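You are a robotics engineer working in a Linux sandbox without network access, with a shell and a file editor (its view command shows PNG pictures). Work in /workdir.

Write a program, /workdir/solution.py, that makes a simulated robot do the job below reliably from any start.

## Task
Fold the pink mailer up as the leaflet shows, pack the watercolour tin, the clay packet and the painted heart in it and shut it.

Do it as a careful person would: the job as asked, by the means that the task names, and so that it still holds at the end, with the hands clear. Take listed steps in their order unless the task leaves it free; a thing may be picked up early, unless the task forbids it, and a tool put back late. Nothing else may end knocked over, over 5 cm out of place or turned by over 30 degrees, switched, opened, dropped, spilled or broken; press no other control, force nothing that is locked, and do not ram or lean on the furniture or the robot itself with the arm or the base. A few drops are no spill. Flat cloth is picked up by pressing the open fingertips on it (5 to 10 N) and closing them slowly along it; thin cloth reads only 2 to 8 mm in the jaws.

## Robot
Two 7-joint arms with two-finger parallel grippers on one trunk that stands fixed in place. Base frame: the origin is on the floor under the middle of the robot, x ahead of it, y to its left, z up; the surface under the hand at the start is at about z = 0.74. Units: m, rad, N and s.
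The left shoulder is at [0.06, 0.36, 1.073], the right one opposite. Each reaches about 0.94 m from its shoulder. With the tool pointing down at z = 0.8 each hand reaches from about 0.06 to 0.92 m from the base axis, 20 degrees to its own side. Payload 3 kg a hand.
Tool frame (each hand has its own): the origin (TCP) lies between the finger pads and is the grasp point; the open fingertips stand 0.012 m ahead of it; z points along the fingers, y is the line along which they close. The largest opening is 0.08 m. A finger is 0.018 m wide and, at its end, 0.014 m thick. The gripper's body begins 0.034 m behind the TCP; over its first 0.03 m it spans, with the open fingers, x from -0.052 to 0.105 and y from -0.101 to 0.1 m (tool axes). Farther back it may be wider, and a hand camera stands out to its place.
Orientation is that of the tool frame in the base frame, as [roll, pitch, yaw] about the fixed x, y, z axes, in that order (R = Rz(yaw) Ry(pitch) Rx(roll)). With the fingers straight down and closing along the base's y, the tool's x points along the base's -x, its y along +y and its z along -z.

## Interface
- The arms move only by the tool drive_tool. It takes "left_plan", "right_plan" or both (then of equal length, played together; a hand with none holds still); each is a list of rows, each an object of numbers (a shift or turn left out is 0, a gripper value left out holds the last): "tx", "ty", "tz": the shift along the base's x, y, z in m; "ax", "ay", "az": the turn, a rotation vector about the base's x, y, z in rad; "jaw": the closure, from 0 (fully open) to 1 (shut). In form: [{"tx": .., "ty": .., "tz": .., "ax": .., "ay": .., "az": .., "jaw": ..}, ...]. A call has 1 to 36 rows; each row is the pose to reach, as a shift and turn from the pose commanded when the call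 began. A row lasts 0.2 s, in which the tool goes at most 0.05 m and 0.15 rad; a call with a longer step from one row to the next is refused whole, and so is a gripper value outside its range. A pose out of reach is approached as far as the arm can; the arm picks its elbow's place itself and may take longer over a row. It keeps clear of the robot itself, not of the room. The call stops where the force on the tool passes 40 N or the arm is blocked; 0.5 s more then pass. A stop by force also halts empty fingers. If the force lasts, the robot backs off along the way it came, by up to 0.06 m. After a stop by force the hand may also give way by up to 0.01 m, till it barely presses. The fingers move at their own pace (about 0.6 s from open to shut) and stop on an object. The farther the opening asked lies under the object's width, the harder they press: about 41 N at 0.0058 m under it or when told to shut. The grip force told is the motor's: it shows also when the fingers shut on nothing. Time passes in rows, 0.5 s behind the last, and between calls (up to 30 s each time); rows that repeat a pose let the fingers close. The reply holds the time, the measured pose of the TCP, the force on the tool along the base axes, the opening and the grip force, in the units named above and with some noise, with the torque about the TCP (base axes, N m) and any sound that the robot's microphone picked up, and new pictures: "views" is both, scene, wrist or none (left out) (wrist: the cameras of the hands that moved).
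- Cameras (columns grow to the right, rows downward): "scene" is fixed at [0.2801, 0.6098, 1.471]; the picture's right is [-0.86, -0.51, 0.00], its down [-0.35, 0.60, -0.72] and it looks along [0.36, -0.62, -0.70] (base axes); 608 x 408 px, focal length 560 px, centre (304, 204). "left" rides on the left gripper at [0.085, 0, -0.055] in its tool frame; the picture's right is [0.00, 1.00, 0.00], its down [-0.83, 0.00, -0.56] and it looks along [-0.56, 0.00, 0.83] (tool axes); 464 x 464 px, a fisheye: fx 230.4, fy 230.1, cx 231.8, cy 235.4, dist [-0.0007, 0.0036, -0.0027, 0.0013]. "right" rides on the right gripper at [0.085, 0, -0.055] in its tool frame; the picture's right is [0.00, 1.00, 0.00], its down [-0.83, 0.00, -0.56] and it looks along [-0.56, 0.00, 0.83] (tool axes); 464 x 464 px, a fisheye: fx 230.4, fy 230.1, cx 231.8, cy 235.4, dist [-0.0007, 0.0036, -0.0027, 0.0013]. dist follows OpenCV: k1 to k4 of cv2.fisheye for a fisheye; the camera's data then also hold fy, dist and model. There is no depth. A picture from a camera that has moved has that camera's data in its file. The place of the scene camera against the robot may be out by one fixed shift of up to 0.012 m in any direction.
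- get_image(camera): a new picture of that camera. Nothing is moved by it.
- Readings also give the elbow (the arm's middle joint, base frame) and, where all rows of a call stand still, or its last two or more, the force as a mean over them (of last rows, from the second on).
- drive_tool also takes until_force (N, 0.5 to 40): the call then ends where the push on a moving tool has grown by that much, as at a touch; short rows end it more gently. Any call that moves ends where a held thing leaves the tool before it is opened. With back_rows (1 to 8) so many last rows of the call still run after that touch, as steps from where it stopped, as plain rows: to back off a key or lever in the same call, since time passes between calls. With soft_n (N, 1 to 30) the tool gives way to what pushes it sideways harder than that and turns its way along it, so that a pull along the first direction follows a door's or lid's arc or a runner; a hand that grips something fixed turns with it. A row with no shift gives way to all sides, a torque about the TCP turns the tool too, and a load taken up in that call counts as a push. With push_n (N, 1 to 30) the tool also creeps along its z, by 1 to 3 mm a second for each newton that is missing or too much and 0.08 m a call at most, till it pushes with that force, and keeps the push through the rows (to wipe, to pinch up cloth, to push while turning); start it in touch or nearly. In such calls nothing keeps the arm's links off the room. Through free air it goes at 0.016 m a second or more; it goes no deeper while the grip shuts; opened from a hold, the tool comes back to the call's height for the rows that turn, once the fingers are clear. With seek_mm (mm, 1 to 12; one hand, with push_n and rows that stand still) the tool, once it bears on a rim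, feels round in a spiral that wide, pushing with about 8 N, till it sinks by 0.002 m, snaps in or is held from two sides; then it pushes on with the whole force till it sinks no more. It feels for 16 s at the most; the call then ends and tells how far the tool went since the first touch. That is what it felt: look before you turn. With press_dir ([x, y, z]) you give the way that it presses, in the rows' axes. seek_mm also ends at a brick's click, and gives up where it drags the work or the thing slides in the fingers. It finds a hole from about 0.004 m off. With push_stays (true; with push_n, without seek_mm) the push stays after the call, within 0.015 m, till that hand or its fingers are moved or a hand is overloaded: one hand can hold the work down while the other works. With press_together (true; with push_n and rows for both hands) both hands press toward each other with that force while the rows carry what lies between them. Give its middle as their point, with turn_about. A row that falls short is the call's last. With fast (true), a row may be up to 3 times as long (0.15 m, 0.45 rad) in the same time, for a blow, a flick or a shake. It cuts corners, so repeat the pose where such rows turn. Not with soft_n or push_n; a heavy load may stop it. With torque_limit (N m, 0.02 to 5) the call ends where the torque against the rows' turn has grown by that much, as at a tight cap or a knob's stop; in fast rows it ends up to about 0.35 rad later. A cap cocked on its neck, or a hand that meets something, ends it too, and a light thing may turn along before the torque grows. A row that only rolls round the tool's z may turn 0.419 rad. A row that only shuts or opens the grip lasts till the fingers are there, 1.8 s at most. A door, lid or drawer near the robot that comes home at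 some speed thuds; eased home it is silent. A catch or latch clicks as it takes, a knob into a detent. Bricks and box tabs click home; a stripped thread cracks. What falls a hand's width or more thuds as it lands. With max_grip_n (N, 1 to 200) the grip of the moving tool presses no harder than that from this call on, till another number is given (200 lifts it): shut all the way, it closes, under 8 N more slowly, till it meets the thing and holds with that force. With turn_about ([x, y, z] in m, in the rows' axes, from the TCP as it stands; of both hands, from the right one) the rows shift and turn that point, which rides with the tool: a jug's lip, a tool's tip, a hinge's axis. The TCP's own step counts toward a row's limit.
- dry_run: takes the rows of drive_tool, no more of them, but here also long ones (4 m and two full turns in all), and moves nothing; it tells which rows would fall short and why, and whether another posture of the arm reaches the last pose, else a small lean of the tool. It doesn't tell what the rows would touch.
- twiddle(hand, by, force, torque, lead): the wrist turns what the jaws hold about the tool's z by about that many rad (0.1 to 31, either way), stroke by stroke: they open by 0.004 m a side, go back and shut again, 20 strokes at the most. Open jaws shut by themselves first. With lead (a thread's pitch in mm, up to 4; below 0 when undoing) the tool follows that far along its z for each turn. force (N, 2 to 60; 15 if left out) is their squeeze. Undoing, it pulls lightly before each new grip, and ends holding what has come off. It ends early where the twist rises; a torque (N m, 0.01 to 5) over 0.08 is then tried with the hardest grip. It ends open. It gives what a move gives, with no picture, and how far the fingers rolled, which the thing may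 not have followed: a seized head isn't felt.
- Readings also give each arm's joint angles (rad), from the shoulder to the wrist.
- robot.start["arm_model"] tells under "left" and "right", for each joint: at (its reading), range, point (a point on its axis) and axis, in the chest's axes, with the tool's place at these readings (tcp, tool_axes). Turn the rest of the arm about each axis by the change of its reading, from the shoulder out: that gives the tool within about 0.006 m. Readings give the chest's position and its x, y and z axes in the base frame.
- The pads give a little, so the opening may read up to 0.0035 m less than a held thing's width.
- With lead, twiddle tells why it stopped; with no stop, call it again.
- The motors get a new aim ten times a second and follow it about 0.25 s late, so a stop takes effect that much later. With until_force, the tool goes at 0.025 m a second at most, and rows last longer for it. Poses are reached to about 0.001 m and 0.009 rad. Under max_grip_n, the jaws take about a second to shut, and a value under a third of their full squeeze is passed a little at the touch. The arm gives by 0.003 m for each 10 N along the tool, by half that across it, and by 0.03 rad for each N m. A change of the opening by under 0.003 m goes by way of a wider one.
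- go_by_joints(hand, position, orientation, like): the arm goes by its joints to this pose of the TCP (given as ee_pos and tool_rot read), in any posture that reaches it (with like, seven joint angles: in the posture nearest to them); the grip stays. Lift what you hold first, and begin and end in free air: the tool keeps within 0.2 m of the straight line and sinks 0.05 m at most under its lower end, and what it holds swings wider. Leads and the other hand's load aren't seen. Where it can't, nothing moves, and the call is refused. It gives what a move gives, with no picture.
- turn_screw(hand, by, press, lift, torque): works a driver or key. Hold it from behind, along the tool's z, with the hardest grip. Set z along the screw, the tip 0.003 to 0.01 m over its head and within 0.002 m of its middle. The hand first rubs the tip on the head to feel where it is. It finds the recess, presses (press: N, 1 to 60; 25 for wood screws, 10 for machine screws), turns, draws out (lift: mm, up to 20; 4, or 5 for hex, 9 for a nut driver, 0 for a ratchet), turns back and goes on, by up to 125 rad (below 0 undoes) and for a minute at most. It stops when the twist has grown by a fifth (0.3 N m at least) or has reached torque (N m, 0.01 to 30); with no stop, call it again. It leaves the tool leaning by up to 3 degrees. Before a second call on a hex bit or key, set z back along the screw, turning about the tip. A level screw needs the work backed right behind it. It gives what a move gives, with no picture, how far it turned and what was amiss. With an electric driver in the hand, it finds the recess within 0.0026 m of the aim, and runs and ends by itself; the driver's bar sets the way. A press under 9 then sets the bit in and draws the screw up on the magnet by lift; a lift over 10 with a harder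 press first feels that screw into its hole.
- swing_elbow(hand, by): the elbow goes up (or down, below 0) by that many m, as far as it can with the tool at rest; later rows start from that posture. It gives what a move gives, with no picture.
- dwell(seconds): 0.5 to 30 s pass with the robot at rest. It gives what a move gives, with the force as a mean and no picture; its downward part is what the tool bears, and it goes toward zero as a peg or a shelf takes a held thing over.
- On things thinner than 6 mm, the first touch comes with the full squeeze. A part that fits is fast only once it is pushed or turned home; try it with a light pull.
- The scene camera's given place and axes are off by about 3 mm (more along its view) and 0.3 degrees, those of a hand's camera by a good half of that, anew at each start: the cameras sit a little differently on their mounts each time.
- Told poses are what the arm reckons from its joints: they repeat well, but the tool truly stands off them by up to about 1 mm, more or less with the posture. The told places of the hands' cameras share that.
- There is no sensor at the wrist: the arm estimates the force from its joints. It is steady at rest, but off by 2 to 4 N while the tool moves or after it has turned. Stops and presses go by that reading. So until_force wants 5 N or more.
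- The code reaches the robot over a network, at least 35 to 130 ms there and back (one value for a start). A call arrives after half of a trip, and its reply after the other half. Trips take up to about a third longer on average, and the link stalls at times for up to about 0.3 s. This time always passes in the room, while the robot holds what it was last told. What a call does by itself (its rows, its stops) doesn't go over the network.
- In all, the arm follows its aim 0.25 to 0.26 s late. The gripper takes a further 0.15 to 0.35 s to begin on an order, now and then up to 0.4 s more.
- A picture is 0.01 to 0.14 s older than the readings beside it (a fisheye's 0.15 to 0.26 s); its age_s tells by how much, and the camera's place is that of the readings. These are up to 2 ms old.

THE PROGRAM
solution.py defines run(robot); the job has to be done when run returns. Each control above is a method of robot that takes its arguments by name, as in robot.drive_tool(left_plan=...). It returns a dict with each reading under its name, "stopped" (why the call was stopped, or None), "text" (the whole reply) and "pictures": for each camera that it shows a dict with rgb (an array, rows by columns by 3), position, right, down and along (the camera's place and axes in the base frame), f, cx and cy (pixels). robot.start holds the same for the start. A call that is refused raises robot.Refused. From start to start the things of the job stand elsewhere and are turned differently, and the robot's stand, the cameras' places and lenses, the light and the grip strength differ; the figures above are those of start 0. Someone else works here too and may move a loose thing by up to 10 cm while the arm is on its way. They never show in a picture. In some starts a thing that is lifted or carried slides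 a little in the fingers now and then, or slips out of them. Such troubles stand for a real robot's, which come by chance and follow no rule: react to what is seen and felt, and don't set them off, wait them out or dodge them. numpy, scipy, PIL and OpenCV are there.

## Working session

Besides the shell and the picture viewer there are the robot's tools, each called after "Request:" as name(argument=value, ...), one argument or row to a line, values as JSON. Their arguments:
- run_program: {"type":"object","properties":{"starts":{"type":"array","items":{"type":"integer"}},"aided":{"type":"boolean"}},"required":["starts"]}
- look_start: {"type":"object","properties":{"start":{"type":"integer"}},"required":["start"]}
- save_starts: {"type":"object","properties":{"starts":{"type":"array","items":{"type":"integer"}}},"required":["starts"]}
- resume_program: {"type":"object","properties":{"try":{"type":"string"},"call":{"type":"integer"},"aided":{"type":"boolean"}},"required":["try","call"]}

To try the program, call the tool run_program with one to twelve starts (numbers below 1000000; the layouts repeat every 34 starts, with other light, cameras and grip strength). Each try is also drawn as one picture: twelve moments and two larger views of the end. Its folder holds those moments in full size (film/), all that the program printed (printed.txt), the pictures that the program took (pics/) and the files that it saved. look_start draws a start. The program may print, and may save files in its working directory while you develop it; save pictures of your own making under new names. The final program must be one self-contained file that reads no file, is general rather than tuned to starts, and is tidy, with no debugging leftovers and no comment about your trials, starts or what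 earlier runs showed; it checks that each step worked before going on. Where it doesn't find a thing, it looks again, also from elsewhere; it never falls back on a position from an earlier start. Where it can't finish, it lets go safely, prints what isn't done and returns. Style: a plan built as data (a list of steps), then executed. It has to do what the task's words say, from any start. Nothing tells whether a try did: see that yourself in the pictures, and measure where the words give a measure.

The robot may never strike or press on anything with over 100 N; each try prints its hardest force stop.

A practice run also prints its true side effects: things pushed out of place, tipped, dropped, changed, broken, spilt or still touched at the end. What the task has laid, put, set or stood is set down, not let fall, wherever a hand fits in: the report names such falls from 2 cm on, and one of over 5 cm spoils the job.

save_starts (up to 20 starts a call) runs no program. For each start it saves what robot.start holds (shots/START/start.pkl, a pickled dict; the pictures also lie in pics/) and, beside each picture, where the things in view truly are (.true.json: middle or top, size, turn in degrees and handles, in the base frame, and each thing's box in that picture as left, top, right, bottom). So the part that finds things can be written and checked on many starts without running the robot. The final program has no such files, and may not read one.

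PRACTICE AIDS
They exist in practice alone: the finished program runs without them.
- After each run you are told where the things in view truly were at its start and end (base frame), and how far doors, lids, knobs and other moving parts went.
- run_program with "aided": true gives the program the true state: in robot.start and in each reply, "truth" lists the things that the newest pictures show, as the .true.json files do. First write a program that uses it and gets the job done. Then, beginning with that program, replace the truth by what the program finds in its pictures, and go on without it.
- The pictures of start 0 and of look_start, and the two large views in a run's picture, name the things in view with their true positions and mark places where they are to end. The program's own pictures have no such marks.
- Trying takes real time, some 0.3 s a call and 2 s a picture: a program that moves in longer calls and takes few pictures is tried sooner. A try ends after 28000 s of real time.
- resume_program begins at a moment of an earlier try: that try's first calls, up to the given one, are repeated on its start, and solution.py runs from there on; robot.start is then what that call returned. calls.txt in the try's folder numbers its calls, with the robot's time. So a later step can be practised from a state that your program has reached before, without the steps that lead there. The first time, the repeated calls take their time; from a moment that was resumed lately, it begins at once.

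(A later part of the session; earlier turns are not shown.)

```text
truly, at the start (base frame, m): pink mailer middle [0.608, 0.107, 0.741], turned -88.0 degrees; watercolour tin middle [0.735, -0.303, 0.754], turned -81.0 degrees; pink mailer inside top [0.612, 0.107, 0.743], turned -88.0 degrees; clay packet middle [0.65, -0.31, 0.754], turned -90.0 degrees; painted heart middle [0.565, -0.317, 0.754], turned -75.0 degrees; pink mailer left outer wall middle [0.605, 0.227, 0.741], turned to -0.0 degrees (shut 90.0, open 0.0); pink mailer left back ear middle [0.689, 0.218, 0.741], turned to 0.0 degrees (shut 90.0, open 0.0); pink mailer back wall middle [0.694, 0.109, 0.741], turned to -0.0 degrees (shut 90.0, open 0.0); pink mailer left wall top middle [0.604, 0.262, 0.741], turned to 0.0 degrees (shut 90.0, open 0.0); pink mailer left front ear middle [0.521, 0.213, 0.741], turned to -0.0 degrees (shut 90.0, open 0.0); pink mailer front wall middle [0.523, 0.104, 0.741], turned to 0.0 degrees (shut 90.0, open 0.0); pink mailer left inner wall middle [0.603, 0.296, 0.741], turned to 0.0 degrees (shut 90.0, open 0.0); gift board middle [0.65, -0.31, 0.743], turned -85.0 degrees; pink mailer left lid wing middle [0.775, 0.212, 0.741], turned to 0.0 degrees (shut 90.0, open 0.0); pink mailer lid middle [0.778, 0.112, 0.741], turned to -0.0 degrees (shut 90.0, open 0.0); pink mailer right back ear middle [0.696, 0.001, 0.741], turned to 0.0 degrees (shut 90.0, open 0.0)
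truly, at the end (base frame, m): pink mailer middle [0.546, 0.086, 0.794], turned -78.0 degrees; watercolour tin middle [0.735, -0.303, 0.754], turned -81.0 degrees; clay packet middle [0.65, -0.31, 0.754], turned -90.0 degrees; painted heart middle [0.565, -0.317, 0.754], turned -75.0 degrees; pink mailer right front ear middle [0.586, 0.004, 0.835], turned to 80.9 degrees (shut 90.0, open 0.0); pink mailer right wall top middle [0.621, -0.03, 0.808], turned to 32.5 degrees (shut 90.0, open 0.0); pink mailer left inner wall middle [0.511, 0.272, 0.794], turned to 1.0 degrees (shut 90.0, open 0.0); pink mailer left front ear middle [0.549, 0.18, 0.836], turned to 74.9 degrees (shut 90.0, open 0.0); pink mailer right outer wall middle [0.591, -0.015, 0.8], turned to 50.7 degrees (shut 90.0, open 0.0); pink mailer right inner wall middle [0.631, 0.001, 0.812], turned to 71.6 degrees (shut 90.0, open 0.0); pink mailer front wall middle [0.56, 0.089, 0.858], turned to 83.1 degrees (shut 90.0, open 0.0); pink mailer left wall top middle [0.516, 0.238, 0.794], turned to 1.0 degrees (shut 90.0, open 0.0); pink mailer left outer wall middle [0.522, 0.204, 0.794], turned to 0.8 degrees (shut 90.0, open 0.0); pink mailer right back ear middle [0.608, 0.006, 0.765], turned to 74.2 degrees (shut 90.0, open 0.0); pink mailer left back ear middle [0.571, 0.185, 0.764], turned to 73.3 degrees (shut 90.0, open 0.0); gift board middle [0.65, -0.31, 0.743], turned -85.0 degrees
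truly, parts that move: pink mailer left outer wall turns from 90 (shut) to 0 (open) degrees: -0 at the start, -0.1 to 5.6 on the way, 0.8 at the end; pink mailer left back ear turns from 90 (shut) to 0 (open) degrees: 0 at the start, -1.3 to 125.8 on the way, 73.3 at the end; pink mailer back wall turns from 90 (shut) to 0 (open) degrees: -0 at the start, -0 to 91 on the way, 84.3 at the end; pink mailer left wall top turns from 90 (shut) to 0 (open) degrees: 0 at the start, -0.5 to 1 on the way, 1 at the end; pink mailer left front ear turns from 90 (shut) to 0 (open) degrees: -0 at the start, -6.2 to 128.6 on the way, 74.9 at the end; pink mailer front wall turns from 90 (shut) to 0 (open) degrees: 0 at the start, 0 to 139.1 on the way, 83.1 at the end; pink mailer left inner wall turns from 90 (shut) to 0 (open) degrees: 0 at the start, 0 to 1 on the way, 1 at the end; pink mailer left lid wing turns from 90 (shut) to 0 (open) degrees: 0 at the start, 0 to 0.4 on the way, 0.4 at the end

start 134: the program ran to its end; ended at 643 s after 310 calls; force stops 0; side effects: none; picture: runs/051_start134/film.png
truly, at the start (base frame, m): pink mailer middle [0.563, 0.158, 0.741], turned -95.0 degrees; watercolour tin middle [0.693, -0.209, 0.754], turned -78.0 degrees; pink mailer inside top [0.567, 0.158, 0.743], turned -95.0 degrees; clay packet middle [0.609, -0.221, 0.754], turned -87.0 degrees; painted heart middle [0.524, -0.233, 0.754], turned -72.0 degrees; gift board middle [0.609, -0.221, 0.743], turned -82.0 degrees; pink mailer left front ear middle [0.488, 0.273, 0.741], turned to -0.0 degrees (shut 90.0, open 0.0); pink mailer left outer wall middle [0.572, 0.277, 0.741], turned to -0.0 degrees (shut 90.0, open 0.0); pink mailer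 front wall middle [0.478, 0.165, 0.741], turned to 0.0 degrees (shut 90.0, open 0.0); pink mailer right inner wall middle [0.547, -0.031, 0.741], turned to 0.0 degrees (shut 90.0, open 0.0); pink mailer left wall top middle [0.575, 0.312, 0.741], turned to 0.0 degrees (shut 90.0, open 0.0); pink mailer left back ear middle [0.655, 0.259, 0.741], turned to 0.0 degrees (shut 90.0, open 0.0); pink mailer back wall middle [0.648, 0.151, 0.741], turned to -0.0 degrees (shut 90.0, open 0.0); pink mailer left inner wall middle [0.578, 0.346, 0.741], turned to 0.0 degrees (shut 90.0, open 0.0); pink mailer right wall top middle [0.55, 0.004, 0.741], turned to 0.0 degrees (shut 90.0, open 0.0); pink mailer right front ear middle [0.47, 0.056, 0.741], turned to -0.0 degrees (shut 90.0, open 0.0)
truly, at the end (base frame, m): pink mailer left wall top middle [0.509, 0.245, 0.805], turned to 89.2 degrees (shut 90.0, open 0.0); pink mailer right wall top middle [0.504, 0.075, 0.805], turned to 88.5 degrees (shut 90.0, open 0.0); pink mailer left outer wall middle [0.509, 0.248, 0.773], turned to 89.6 degrees (shut 90.0, open 0.0); pink mailer right outer wall middle [0.504, 0.071, 0.773], turned to 89.6 degrees (shut 90.0, open 0.0); pink mailer left lid wing middle [0.51, 0.237, 0.779], turned to 89.0 degrees (shut 90.0, open 0.0); pink mailer left inner wall middle [0.509, 0.241, 0.774], turned to 90.1 degrees (shut 90.0, open 0.0); pink mailer right inner wall middle [0.505, 0.078, 0.774], turned to 90.8 degrees (shut 90.0, open 0.0); pink mailer lid middle [0.507, 0.16, 0.802], turned to 91.3 degrees (shut 90.0, open 0.0); gift board middle [0.609, -0.221, 0.743], turned -82.0 degrees; pink mailer tuck flap middle [0.455, 0.161, 0.772], turned to 88.2 degrees (shut 90.0, open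 0.0); pink mailer front wall middle [0.451, 0.161, 0.773], turned to 86.9 degrees (shut 90.0, open 0.0); yellow napkin middle [0.858, 0.531, 0.764], its own corners [[0.891, 0.517, 0.744], [0.93, 0.454, 0.751], [0.776, 0.581, 0.741], [0.87, 0.596, 0.74]], 21% lying open
truly, parts that move: pink mailer left front ear turns from 90 (shut) to 0 (open) degrees: -0 at the start, -7.5 to 128.9 on the way, 89.4 at the end; pink mailer left outer wall turns from 90 (shut) to 0 (open) degrees: -0 at the start, -0.1 to 90.4 on the way, 89.6 at the end; pink mailer front wall turns from 90 (shut) to 0 (open) degrees: 0 at the start, 0 to 140.1 on the way, 86.9 at the end; pink mailer right inner wall turns from 90 (shut) to 0 (open) degrees: 0 at the start, 0 to 108.7 on the way, 90.8 at the end; pink mailer left wall top turns from 90 (shut) to 0 (open) degrees: 0 at the start, -0.5 to 96.8 on the way, 89.2 at the end; pink mailer left back ear turns from 90 (shut) to 0 (open) degrees: 0 at the start, -1.2 to 127.5 on the way, 89.5 at the end; pink mailer back wall turns from 90 (shut) to 0 (open) degrees: -0 at the start, -0 to 91.2 on the way, 91.2 at the end; pink mailer left inner wall turns from 90 (shut) to 0 (open) degrees: 0 at the start, 0 to 108 on the way, 90.1 at the end

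start 135: the program ran to its end; ended at 647 s after 315 calls; force stops 0; side effects: none; picture: runs/051_start135/film.png
truly, at the start (base frame, m): pink mailer middle [0.639, 0.203, 0.741], turned -91.0 degrees; watercolour tin middle [0.741, -0.205, 0.754], turned -81.0 degrees; pink mailer inside top [0.643, 0.203, 0.743], turned -91.0 degrees; clay packet middle [0.656, -0.212, 0.754], turned -90.0 degrees; painted heart middle [0.57, -0.219, 0.754], turned -75.0 degrees; pink mailer front wall middle [0.553, 0.204, 0.741], turned to 0.0 degrees (shut 90.0, open 0.0); pink mailer back wall middle [0.724, 0.202, 0.741], turned to -0.0 degrees (shut 90.0, open 0.0); pink mailer right outer wall middle [0.637, 0.083, 0.741], turned to -0.0 degrees (shut 90.0, open 0.0); pink mailer right front ear middle [0.553, 0.095, 0.741], turned to -0.0 degrees (shut 90.0, open 0.0); pink mailer left outer wall middle [0.64, 0.323, 0.741], turned to -0.0 degrees (shut 90.0, open 0.0); pink mailer left front ear middle [0.556, 0.313, 0.741], turned to -0.0 degrees (shut 90.0, open 0.0); gift board middle [0.656, -0.212, 0.743], turned -85.0 degrees; pink mailer right back ear middle [0.721, 0.094, 0.741], turned to 0.0 degrees (shut 90.0, open 0.0); pink mailer right wall top middle [0.637, 0.048, 0.741], turned to 0.0 degrees (shut 90.0, open 0.0); pink mailer left back ear middle [0.724, 0.311, 0.741], turned to 0.0 degrees (shut 90.0, open 0.0); pink mailer left wall top middle [0.64, 0.358, 0.741], turned to 0.0 degrees (shut 90.0, open 0.0)
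truly, at the end (base frame, m): pink mailer right wall top middle [0.541, 0.058, 0.805], turned to 88.2 degrees (shut 90.0, open 0.0); pink mailer left wall top middle [0.542, 0.228, 0.805], turned to 88.4 degrees (shut 90.0, open 0.0); pink mailer left outer wall middle [0.542, 0.232, 0.773], turned to 89.6 degrees (shut 90.0, open 0.0); pink mailer right outer wall middle [0.541, 0.055, 0.773], turned to 89.6 degrees (shut 90.0, open 0.0); pink mailer right inner wall middle [0.541, 0.062, 0.774], turned to 91.2 degrees (shut 90.0, open 0.0); pink mailer left inner wall middle [0.542, 0.225, 0.774], turned to 91.0 degrees (shut 90.0, open 0.0); gift board middle [0.656, -0.212, 0.743], turned -85.0 degrees; pink mailer lid middle [0.542, 0.143, 0.802], turned to 91.3 degrees (shut 90.0, open 0.0); pink mailer tuck flap middle [0.49, 0.144, 0.772], turned to 88.2 degrees (shut 90.0, open 0.0); pink mailer front wall middle [0.486, 0.144, 0.773], turned to 86.4 degrees (shut 90.0, open 0.0)
truly, parts that move: pink mailer front wall turns from 90 (shut) to 0 (open) degrees: 0 at the start, 0 to 139.7 on the way, 86.4 at the end; pink mailer back wall turns from 90 (shut) to 0 (open) degrees: -0 at the start, -0 to 91.2 on the way, 91.2 at the end; pink mailer right outer wall turns from 90 (shut) to 0 (open) degrees: -0 at the start, -0.1 to 90.4 on the way, 89.6 at the end; pink mailer right front ear turns from 90 (shut) to 0 (open) degrees: -0 at the start, -6.7 to 130.3 on the way, 89.4 at the end; pink mailer left outer wall turns from 90 (shut) to 0 (open) degrees: -0 at the start, -0.1 to 90.4 on the way, 89.6 at the end; pink mailer left front ear turns from 90 (shut) to 0 (open) degrees: -0 at the start, -6.7 to 127.7 on the way, 89.4 at the end; pink mailer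 right back ear turns from 90 (shut) to 0 (open) degrees: 0 at the start, -1.6 to 127.8 on the way, 89.5 at the end; pink mailer right wall top turns from 90 (shut) to 0 (open) degrees: 0 at the start, -0.5 to 96.7 on the way, 88.2 at the end
```

```bash
cd /workdir && python dev/S.py | sed 's/; the commanded pose is now the measured one//g' | cut -c1-900
```

```text
03:56
051_start107 | 7:PRINT 158 the tabs did not click home | 7:RI=120 RO=90 RFE=90 RT=60 RBE=90 front=85 back=91 lid=2 x=569 y=116 | 7:MOVED 169 pink mailer [-23. -30.  53.] | 7:fit q=0.15 2s x=568.4 y=116.5 floor=-0.3 tipped=-0/74 front=79/83 back=74 RFE=78/81 RBE=72/74 RO=0/51 RT=0/32  | RT=0/32 | 7:fit q=0.28 2s x=568.4 y=116.5 floor=-0.3 tipped=-0/74 front=79/83 back=74 RFE=78/81 RBE=72/74 RO=0/51 RT=0/32  | RT=0/32 | 7:fit q=0.27 2s x=568.4 y=116.5 floor=-0.3 tipped=-0/74 front=79/83 back=74 RFE=78/81 RBE=72/74 RO=0/51 RT=0/32  | RT=0/32 | 7:PRINT 179 the mailer is not to be seen as it should be | 7:RFE=81 RT=32 LFE=75 RO=51 RI=72 front=83 RBE=74 LBE=73 tipped=74 | 7:fit q=0.19 2s x=568.4 y=116.5 floor=-0.3 tipped=-0/74 front=79/83 back=74 RFE=78/81 RBE=72/74 RO=0/51 RT=0/32  | RT=0/32 | 7:fit q=0.30 2s x=568.4 y=116.5 floor=-0.3 tipped=-0/74 front=79/83 back=74 RFE=78/81 RBE=72/74 RO=0
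051_start123 | RT=91/89 | LT=91/90 | 11:!! 230 pick_up 991 ['stopped in row 2 (right hand): the held thing left the tool'] | 11:PRINT 230 stopped in row 2 (right hand): the held thing left the tool | 11:box tin:3..46 @74,-339,14 | 12:MOVED 283 painted heart [  3. 123.  36.] | lid=86/91 | OK | 17:END 696.2
051_start124 | RT=91/88 | LT=91/89 | 10:held 0.91 4 | 11:MOVED 228 clay packet [-55.  44.  36.] | 12:MOVED 254 painted heart [23. 53. 37.] | lid=86 | OK | 17:END 641.4
051_start127 | RT=91/88 | 8:PRINT 182 the tabs did not click home | 8:LFE=92 LBE=74 RFE=90 RT=88 RI=92 front=88 RO=90 RBE=90 back=91 x=571 y=236 | 8:fit q=0.65 4s x=570.9(-0.6) y=234.6(-0.4) floor=0.2(-0.4) front=87 back=100 LFE=90/89 LBE=91/89 LO=86/90 LT=86 | LT=86/90 | 9:fit q=0.67 1s x=571.9(-0.6) y=137.9(-0.6) floor=0.3(+0.3) | 10:fit q=0.67 1s x=572.1(-0.4) y=138.4(-0.1) floor=0.2(+0.2) | 11:MOVED 264 clay packet [-77.  75.  36.] | 11:fit q=0.65 1s x=572.0(-0.5) y=138.4(-0.1) floor=0.1(+0.1) | 12:MOVED 290 painted heart [-1. 81. 34.] | 12:held 0.91 -4 | 12:fit q=0.66 1s x=572.0(-0.5) y=136.3(-0.2) floor=0.4(-0.2) | 13:PRINT 304 the fingers missed the wing | 13:LT=89 LBE=89 LO=90 LI=90 LFE=89 back=85 front=87 RT=87 RI=92 floor=-5 x=568 y=117 | 13:fit q=0.59 1s x=567.9(-0.6) y=116.7(-0.3) floor=-4.4(+0.2) tuck=8/1 | 13:PRINT 317 the fingers missed the wing | 13:LT=89 LBE=89 LO=90 LI=
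051_start128 | RT=91/88 | LT=91/89 | 11:held 0.77 4 | 12:MOVED 259 painted heart [  7. 110.  36.] | lid=86/91 | OK | 17:END 651.0
051_start129 | RT=91/88 | LT=91/89 | clay=0.47 e43 | clay=0.48 e30 | clay=0.55 e44 | clay=0.54 e2 | clay=0.39 e33 | clay=0.48 e40 | clay=0.49 e44 | 11:PRINT 238 the clay is not to be found | clay=0.48 e43 | clay=0.47 e40 | clay=0.55 e44 | clay=0.46 e2 | clay=0.40 e34 | clay=0.41 e39 | 11:PRINT 267 the clay is not to be found | clay=0.46 e43 | clay=0.44 e30 | clay=0.56 e44 | clay=0.50 e2 | clay=0.41 e33 | clay=0.48 e39 | clay=0.48 e45 | 11:PRINT 299 the clay is not to be found | clay=0.44 e43 | clay=0.56 e45 | 11:PRINT 322 the clay is no longer under the hand | 11:PRINT 329 pack the clay packet; pack the painted heart; fold the tuck flap; fold the left wing; fold the right wing; low | 11:END 559.1
051_start130 | RT=91/88 | LT=91/90 | 12:MOVED 258 painted heart [ -1. 114.  36.] | lid=85 | OK | 17:END 655.6
051_start131 | RT=91/89 | LT=87/89 | lid=88/91 | OK | 17:END 635.0
051_start132 | RT=91/90 | LT=91/90 | 11:MOVED 227 clay packet [-76.  54.  36.] | 12:MOVED 252 painted heart [-2. 44. 36.] | lid=86 | OK | 17:END 645.2
051_start133 | RT=90/89 | LT=91/89 | lid=86 | OK | 17:END 636.5
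051_start134 | RT=91/89 | LT=86/90 | lid=86 | OK | 17:END 642.5
051_start135 | RT=91/89 | LT=91/89 | lid=86 | OK | 17:END 646.7
```

```bash
cd /workdir; wc -l src/*; cat src/mk.sh; cat src/a_head.py src/b_vision.py
```

```text
   40 src/a_head.py
  339 src/b_vision.py
  226 src/c_arms.py
  571 src/d_steps.py
   66 src/e_plan.py
   82 src/f_dev.py
   11 src/mk.sh
 1335 total
#!/bin/bash
# mk.sh USE_TRUTH TRIES LAST [run step]
cd /workdir/src; cat a_head.py b_vision.py c_arms.py d_steps.py e_plan.py f_dev.py > ../solution.py
echo "USE_TRUTH=$1; TRIES=$2; LAST=$3; RESUME=None" >> ../solution.py
if [ -n "$4" ]; then python - $4 $5 <<'P'
import sys
for l in open(f'/workdir/runs/{sys.argv[1]}/state.txt'):
    s=eval(l)
    if s[1]==int(sys.argv[2]): open('/workdir/solution.py','a').write(f'RESUME={s[1:]!r}\n'); print('call',s[0]); break
P
fi
"""Folds the pink mailer, packs the three gifts in it and shuts it.

Lengths are mm and angles degrees. Room coordinates are the base frame's, with z counted from the table top.
Mailer coordinates have their origin under the middle of its floor, x toward its lid and y to the left.
"""
import re

import cv2
import numpy as np
from scipy.spatial.transform import Rotation

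TABLE = np.array([0.0, 0.0, 740.0])
SIDE = {'left': 1, 'right': -1}
OTHER = {'left': 'right', 'right': 'left'}


class Trouble(Exception):
    """A step did not work."""


def require(condition, complaint):
    if not condition:
        raise Trouble(complaint)


def sind(a):
    return np.sin(np.radians(a))


def cosd(a):
    return np.cos(np.radians(a))


def turn(axis, angle):
    return cv2.Rodrigues(np.radians(angle) * np.array(axis, float))[0]


X, Y, Z = np.eye(3)


# ---------------------------------------------------------------- the mailer's shape

def blank_panels():
    """name: (parent, point on the hinge, hinge axis, outline on the flat blank)"""
    def mirrored(half):
        return half + [(x, -y) for x, y in half[::-1]]

    panels = {
        'floor': (None, (0, 0), Z, mirrored([(-54, 88), (54, 88)])),
        'front': ('floor', (-54, 0), Y, mirrored([(-106, 4), (-110, 9), (-116.5, 11), (-116.5, 85), (-54, 85)])),
        'back': ('floor', (54, 0), -Y, mirrored([(54, 85), (117, 85)])),
        'lid': ('back', (117, 0), -Y, mirrored([(117, 77), (222, 77)])),
        'tuck': ('lid', (222, 0), -Y, mirrored([(222, 71), (264, 71), (275, 66), (280, 55)])),
    }
    ear = [(56.5, 85), (56.5, 131), (60, 134.5), (99, 134.5), (113, 110), (115, 85)]
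    sided = {
        'front ear': ('front', 85, [(-x, y) for x, y in ear]),
        'back ear': ('back', 85, ear),
        'wing': ('lid', 77, [(119.5, 77), (130, 100), (150, 118), (166, 130), (198, 130), (216, 77)]),
        'outer': ('floor', 88.2, [(-54, 88.2), (54, 88.2), (54, 151.2), (-54, 151.2)]),
        'top': ('{} outer', 151.2, [(-51, 151.2), (51, 151.2), (51, 158.1), (-51, 158.1)]),
        'inner': ('{} top', 158.1, [(-51, 158.1), (51, 158.1), (48.5, 220), (-48.5, 220)]),
    }
    for side, s in SIDE.items():
        for name, (parent, hinge, outline) in sided.items():
            panels[f'{side} {name}'] = (parent.format(side), (0, s * hinge), s * X, [(x, s * y) for x, y in outline])
    return panels


def rim_points(outline, spacing=6):
    corners = np.array(outline, float)
    runs = [np.linspace(a, b, int(np.linalg.norm(b - a) / spacing) + 1, endpoint=False)
            for a, b in zip(corners, np.roll(corners, -1, 0))]
    return np.pad(np.concatenate(runs), ((0, 0), (0, 1)))


PANELS = blank_panels()
RIMS = {name: rim_points(panel[3]) for name, panel in PANELS.items()}
HALF_CARD = 1.5
MOUNT_SPREAD = {(side, i): spread for side in SIDE for i, spread in enumerate([1.5, 1.5, 2, 0.2, 0.2, 0.2])}
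FLAT = dict.fromkeys(['x', 'y', 'tipped', *PANELS, *MOUNT_SPREAD], 0.0)


def panel_poses(shape):
    """A shape holds the floor's x, y, turn ('floor') and backward tip, every hinge's angle and the cameras' misalignment."""
    poses = {None: (np.eye(3), np.array([shape['x'], shape['y'], HALF_CARD]))}
    for name, (parent, pivot, axis, _) in PANELS.items():
        R, t = poses[parent]
        folded = R @ turn(axis, shape[name])
        if parent is None:
            R, folded, pivot = folded, folded @ turn(Y, shape['tipped']), (54, 0)
        poses[name] = (folded, t + (R - folded)[:, :2] @ pivot)
    return poses


def faces(shape, eye):
    """The rim of each panel's face that is turned to the eye."""
    poses = panel_poses(shape)
    rims = []
    for name, rim in RIMS.items():
        R, t = poses[name]
        rims.append(rim @ R.T + t + R[:, 2] * np.clip((eye - t) @ R[:, 2] / 10, -HALF_CARD, HALF_CARD))
    return rims


# ---------------------------------------------------------------- seeing

MAGENTA = np.float32([1, -1.75, 0.75])  # nil on white, wood and the blue table


def sample(image, pixels, outside=0):
    pixels = pixels.astype(np.float32)
    return cv2.remap(image, pixels[..., 0], pixels[..., 1], cv2.INTER_LINEAR, borderValue=outside)


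def level_grid(xs, ys, height):
    return np.stack(np.meshgrid(xs, ys, [height], indexing='ij'), -1)[:, :, 0]


class View:
    """One picture, its camera, and which of its pixels are pink or may be hidden by the robot."""

    def __init__(self, side, picture, shape, robot_balls=()):
        self.side, self.picture = side, picture
        self.align(shape)
        self.rgb = cv2.GaussianBlur(np.asarray(picture['rgb'], np.float32), (0, 0), 0.7)
        self.tone = np.log(self.rgb + 4)
        self.warm = self.tone[..., 0] - self.tone[..., 2]
        magenta, light = self.tone @ MAGENTA, self.rgb[..., 1]
        cast = np.median(magenta[(magenta < 0.18) & (light > 50) & (light < 200)])
        glare = np.clip((light - 225) / 15, 0, 1)
        share = (magenta - cast * np.interp(light, [180, 250], [1, 0])) / np.interp(light, [100, 180, 250], [0.4, 0.3, 0.03])
        self.pink = np.float32(np.clip(1.6 * share - 0.3, 0, 1) * (1 - glare) + 0.5 * glare)
        self.rosy = self.rgb @ MAGENTA + 15 * self.pink
        rows, cols = np.indices(self.pink.shape)
        hidden = np.uint8(np.hypot(cols - picture['cx'], rows - picture['cy']) > 1.08 * picture['f'])
        ring = np.array([[cosd(a), sind(a)] for a in range(0, 360, 20)])
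        for centre, radius in robot_balls:
            sight = centre - self.eye
            distance = np.linalg.norm(sight)
            if sight @ self.axes[2] > 0 and distance > 1.1 * radius:
                across = np.linalg.svd(sight[None])[2][1:] * radius / np.sqrt(1 - (radius / distance) ** 2)
                cv2.fillPoly(hidden, [np.int32(self.project(centre + ring @ across))], 1)
        self.vote = np.float32((2 * self.pink - 1 + 0.5 * glare) * ((hidden == 0) | (self.pink > 0.7)))
        self.clear = np.float32(hidden == 0)
        self.legible = np.float32(1 - glare)

    def align(self, shape):
        offset = np.array([shape[self.side, i] for i in range(6)])
        told = np.array([self.picture[axis] for axis in ('right', 'down', 'along')])
        self.eye = np.array(self.picture['position']) * 1000 - TABLE + offset[:3] @ told
        self.axes = turn(offset[3:], 1) @ told

    def project(self, points):
        picture = self.picture
        q = (points - self.eye) @ self.axes.T
        radius = np.hypot(q[..., 0], q[..., 1]) + 1e-9
        angle = np.arctan2(radius, q[..., 2])
        scale = angle * np.polyval([*picture['dist'][::-1], 1], np.minimum(angle, 1.6) ** 2) / radius
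        return q[..., :2] * scale[..., None] * [picture['f'], picture['fy']] + [picture['cx'] - 0.5, picture['cy'] - 0.5]

    def outline(self, shape):
        self.align(shape)
        rims = faces(shape, self.eye)
        return np.split(self.project(np.concatenate(rims)), np.cumsum([len(r) for r in rims])[:-1])

    def cover(self, polygons):
        mask = np.zeros(self.pink.shape, np.uint8)
        for polygon in polygons:
            cv2.fillPoly(mask, [np.int32(polygon * 16)], 1, shift=4)
        return mask

    def overlap(self, shape):
        """Pink pixels less other pixels under the shape."""
        mask = self.cover(self.outline(shape))
        return cv2.mean(self.vote, mask)[0] * cv2.countNonZero(mask)

    def midpoints(self, shape):
        return np.concatenate([(p + np.roll(p, -1, 0)) / 2 for p in self.outline(shape)])

    def edge_offsets(self, shape, reach):
        """For the rim pieces on the silhouette: index, outward normal, pixels to where the pink ends (or nan)."""
        polygons = self.outline(shape)
        mask = np.float32(self.cover(polygons))
        run = np.concatenate([np.roll(p, -1, 0) - p for p in polygons])
        middle = np.concatenate(polygons) + run / 2
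        normal = run[:, ::-1] * [1, -1] / (np.linalg.norm(run, axis=1, keepdims=True) + 1e-9)
        normal *= np.concatenate([[np.sign(cv2.contourArea(np.float32(p), True))] * len(p) for p in polygons])[:, None]

        def along(image, steps):
            return sample(image, middle[:, None] + normal[:, None] * np.array(steps)[:, None])

        index = np.flatnonzero((along(mask, [2, 4, 6]).max(1) < 0.5) & (along(self.clear, [-3, 0, 3]).min(1) > 0.5)
                               & (along(self.legible, [-3, 3]).max(1) > 0.5))
        steps = np.arange(-reach - 3, reach + 3.1, 0.5)
        windows = np.lib.stride_tricks.sliding_window_view(along(self.pink, steps), 13, axis=1)[index]
        drop = windows[..., :6].mean(2) - windows[..., 7:].mean(2)
        best = np.argmax(drop - 0.2 * np.abs(steps[6:-6]) / reach, axis=1)
        each = np.arange(len(index))
        profile = np.lib.stride_tricks.sliding_window_view(along(self.rosy, steps), 13, axis=1)[index, best]
        fall = np.maximum(-np.diff(profile), 0) ** 2 + 1e-9
        offset = steps[6:-6][best] + fall @ np.arange(-2.75, 3, 0.5) / fall.sum(1)
        return index, normal[index], np.where(drop[each, best] > 0.3, offset, np.nan)

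    def from_above(self, image, xs, ys, height=0.0):
        return sample(image, self.project(level_grid(xs, ys, height)))


def refine(views, guess, spread, reaches=(14, 10, 7, 5, 3, 3)):
    """Fits the shape's silhouette to the pink edges; also gives the share of the silhouette that agrees."""
    keys = list(spread)
    shape = dict(guess)
    stiffness = np.array([spread[k] for k in keys], float) ** -2
    agreement = 0
    for reach in reaches:
        slopes, offsets = [], []
        for view in views:
            index, normal, offset = view.edge_offsets(shape, reach)
            here = view.midpoints(shape)[index]
            moved = [view.midpoints({**shape, k: shape[k] + 0.2})[index] for k in keys]
            slopes.append(np.stack([((m - here) * normal).sum(1) / 0.2 for m in moved], 1))
            offsets.append(offset)
        slopes, offsets = np.concatenate(slopes), np.nan_to_num(np.concatenate(offsets), nan=1e3)
        agreement = np.sum(np.abs(offsets) < 2.5) / max(len(offsets), 40)
        weight = 0.15 / (1 + (offsets / (0.6 * reach)) ** 2) ** 2
        pull = stiffness * [guess[k] - shape[k] for k in keys]
        step = np.linalg.solve((slopes.T * weight) @ slopes + np.diag(stiffness), (slopes.T * weight) @ offsets + pull)
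        shape.update({k: shape[k] + d for k, d in zip(keys, step)})
    return shape, agreement


def search(views, guess, spread):
    """Tries each uncertain value in turn over a wide range and keeps what covers the pink best."""
    def merit(shape):
        return sum(v.overlap(shape) for v in views) - 25 * sum(abs(shape[k] - guess[k]) / s for k, s in spread.items())

    shape = dict(guess)
    for steps in ([-6, -4.5, -3, -2, -1, 0, 1, 2, 3, 4.5, 6], [-2, -1, -0.5, 0, 0.5, 1, 2]):
        for key, size in spread.items():
            values = shape[key] + size * np.array(steps)
            if key not in ('x', 'y', 'floor'):
                values = np.unique(np.clip(values, 0, 100))
            shape = max(({**shape, key: value} for value in values), key=merit)
    return shape


def hinge_by_edges(view, shape, name):
    """The angle at which a panel's rim best follows the picture's edges: for pink card in front of pink card."""
    edges = cv2.GaussianBlur(np.hypot(*np.gradient(view.tone[..., 1])), (0, 0), 2)

    def strength(angle):
        R, t = panel_poses({**shape, name: angle})[name]
        return np.sqrt(sample(edges, view.project(RIMS[name] @ R.T + t)[None])).mean()

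    return max(range(0, 111, 3), key=strength)


def find_blank(views, flat):
    """Where the flat blank lies, searched over the whole table."""
    cell = 4
    xs, ys = np.arange(50, 1150, cell), np.arange(-600, 900, cell)
    votes = sum(view.from_above(view.vote, xs, ys, 3) for view in views)
    best = (-np.inf, None)
    for angle in range(-60, 61, 4):
        shape = {**flat, 'x': 300, 'y': 300, 'floor': angle}
        stencil = np.zeros((600 // cell, 600 // cell), np.float32)
        for rim in faces(shape, 1000 * Z):
            cv2.fillPoly(stencil, [np.int32(np.round(rim[:, 1::-1] / cell))], 1)
        _, score, _, (col, row) = cv2.minMaxLoc(cv2.matchTemplate(votes, stencil, cv2.TM_CCORR))
        if score > best[0]:
            best = (score, {**shape, 'x': xs[row] + 300.0, 'y': ys[col] + 300.0})
    return best[1]


def find_table_edge(views, shape):
    """The x at which the warm floor gives way to the blue table, on both sides of the blank; None if unseen."""
    xs = np.arange(shape['x'] - 330, shape['x'], 1.0)
    found = []
    for view in views:
        ys = shape['y'] + np.arange(-250, 251, 10.0)
        warm = view.from_above(np.clip(view.warm, -0.1, 0.3), xs, ys)
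        plain = view.from_above(view.clear * (view.pink < 0.5), xs, ys)
        for column, ok in zip(warm.T, plain.T):
            drop = np.convolve(column, np.repeat([-0.1, 0.1], 10), 'valid') * (np.convolve(ok, np.ones(20), 'valid') > 19.5)
            if drop.max() > 0.25:
                found.append(xs[drop.argmax()] + 9.5)
    return np.median(found) if len(found) >= 8 else None


# ---------------------------------------------------------------- the gifts

def bar(up, left, height, width):
    return [(up + a * height / 2, left + b * width / 2) for a, b in ((1, 1), (1, -1), (-1, -1), (-1, 1))]


PAINTS = [(150, 55, 55), (160, 95, 50), (165, 135, 45), (60, 105, 75), (75, 110, 150), (115, 80, 135)]
HALF_HEART = [(-20, 0), (-8, 13), (0, 21), (7, 24.5), (15, 22), (19.5, 16), (19.5, 8), (13, 0)]
GIFT_HEIGHT, BOARD_HEIGHT = 16, 6
GIFT_SIZES = {'tin': (44, 70), 'clay': (36, 62), 'heart': (39, 49)}
GIFT_LOOKS = {  # size of the patch that is matched, its ground colour, and the marks on it
    'tin': ((38, 64), (35, 55, 85), [(bar(1, 0, 4, 56), (90, 105, 125)), (bar(13, 15, 5, 28), (90, 105, 125))]
            + [(bar(-12, 25 - 10 * i, 8.5, 8.5), paint) for i, paint in enumerate(PAINTS)]),
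    'clay': ((30, 58), (150, 138, 100), [(bar(6.2, left, 5, width), (115, 88, 58)) for left, width in ((19, 12), (3.5, 14), (-15.5, 19))]
             + [(bar(-5.6, left, 3, width), (126, 104, 72)) for left, width in ((6.5, 22), (-12.5, 10))]),
    'heart': ((48, 56), (130, 105, 80), [(HALF_HEART + [(u, -v) for u, v in HALF_HEART[::-1]], (130, 40, 50))]),
}
SURE = {'tin': 0.55, 'clay': 0.6, 'heart': 0.8}  # the least score of a true match
HUES = {'tin': (0.1, -0.35), 'clay': (0.1, 0.6), 'heart': (1.3, 0.95), 'card': (0.5, 0.45), 'sunlit card': (0.2, 0.15)}


def gift_features(name, tone, cell):
    """What the gift is known by, with shadows taken out as far as may be."""
    red, green, blue = tone.transpose(2, 0, 1)
    if name == 'heart':
        return (tone @ MAGENTA)[..., None]
    light = green if name == 'tin' else blue  # sunlight bleaches the packet's other colours
    ground = cv2.morphologyEx(light, cv2.MORPH_CLOSE, np.ones((int(9 / cell) | 1,) * 2))
    ink = np.clip(ground - light, 0, 0.6)
    if name == 'tin':
        return np.dstack([red - green, blue - green, 0.3 * ink])
    return np.float32(np.dstack([2 * (red - green), ink, 3 * np.gradient(ground, cell, axis=0)]))


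def match_gift(view, name, centre, top, reach, angles, cell):
    """Matches of the gift's top face near centre, one for each turn, best first: score, x, y, turn."""
    size, ground, marks = GIFT_LOOKS[name]
    drawn = np.full((size[0] * 4, size[1] * 4, 3), ground, np.float32)
    for outline, colour in marks:
        cv2.fillPoly(drawn, [np.int32((np.array(outline) * 4 + np.array(size) * 2)[:, ::-1])], colour)
    drawn = cv2.resize(cv2.GaussianBlur(drawn, (0, 0), 4), None, fx=0.25 / cell, fy=0.25 / cell, interpolation=cv2.INTER_AREA)
    pattern = gift_features(name, np.log(drawn + 4), cell)
    pattern -= pattern.mean((0, 1))
    us, vs = [(np.arange(n + 2 * int(reach / cell)) - int(reach / cell) - (n - 1) / 2) * cell for n in pattern.shape[:2]]
    grid = level_grid(us, vs, top)
    matches = []
    for angle in angles:
        R = turn(Z, angle)
        tone = sample(view.tone, view.project(grid @ R.T + [*centre, 0]))
        seen = gift_features(name, tone, cell)
        if name == 'heart':  # its sides are as red as its top: keep what is red at the foot too
            seen = np.minimum(seen, gift_features(name, sample(view.tone, view.project(grid @ R.T + [*centre, -GIFT_HEIGHT])), cell))
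        likeness = cv2.matchTemplate(seen, pattern, cv2.TM_CCOEFF_NORMED)
        if name == 'clay':
            beige = np.float32(tone[..., 1] - tone[..., 2] > 0.02)
            likeness *= cv2.matchTemplate(beige, np.ones(pattern.shape[:2], np.float32), cv2.TM_CCORR) / pattern[..., 0].size
        contrast = np.maximum(cv2.matchTemplate(seen, pattern, cv2.TM_CCORR) / np.sum(pattern ** 2), 1e-3)
        _, score, _, (col, row) = cv2.minMaxLoc(likeness * np.minimum(1, np.minimum(2 * contrast, 2 / contrast)))
        matches.append((score, *(centre + R[:2, :2] @ (np.array([row, col]) - int(reach / cell)) * cell), angle))
    return sorted(matches, reverse=True)


def ground_under(view, place):
    """The height of what a gift lies on: the wooden board, or the blue table."""
    ring = np.array([[place[0] + 45 * cosd(a), place[1] + 45 * sind(a), BOARD_HEIGHT] for a in range(0, 360, 10)])
    wooden = sample(view.warm, view.project(ring[None])) > np.percentile(view.warm[view.clear > 0], 25) + 0.25
    return BOARD_HEIGHT * (wooden.mean() > 0.55)


def find_gift(view, name, centre, top, reach):
    rough = match_gift(view, name, centre, top, reach, range(-180, 180, 8), 1.5)[:5]
    return max(match_gift(view, name, (x, y), top, 4, np.arange(-6, 7, 1.5) + a, 0.5)[0] for _, x, y, a in rough)


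def box_contents(view, origin, axes):
    """The gifts that show in the box, known by colour however they lie, and the range of y that each takes up."""
    xs, ys = np.arange(-44.0, 52), np.arange(-80.0, 81)
    tone = sample(view.tone, view.project(level_grid(xs, ys, 2 * HALF_CARD + GIFT_HEIGHT) @ axes.T + origin))
    hue = np.dstack([tone @ MAGENTA, tone[..., 0] - tone[..., 2]])
    nearest = np.array(list(HUES))[np.argmin([np.linalg.norm(hue - known, axis=2) for known in HUES.values()], axis=0)]
    contents = {}
    for name in GIFT_SIZES:
        patch = cv2.morphologyEx(np.uint8(nearest == name), cv2.MORPH_OPEN, np.ones((5, 5)))
        patch = cv2.morphologyEx(patch, cv2.MORPH_CLOSE, np.ones((7, 7)))
        for first, _, across, _, area in cv2.connectedComponentsWithStats(patch)[2][1:]:
            if area > 700 and 15 < across < 90:
                contents[name] = (ys[first], ys[first] + across)
    return contents
```

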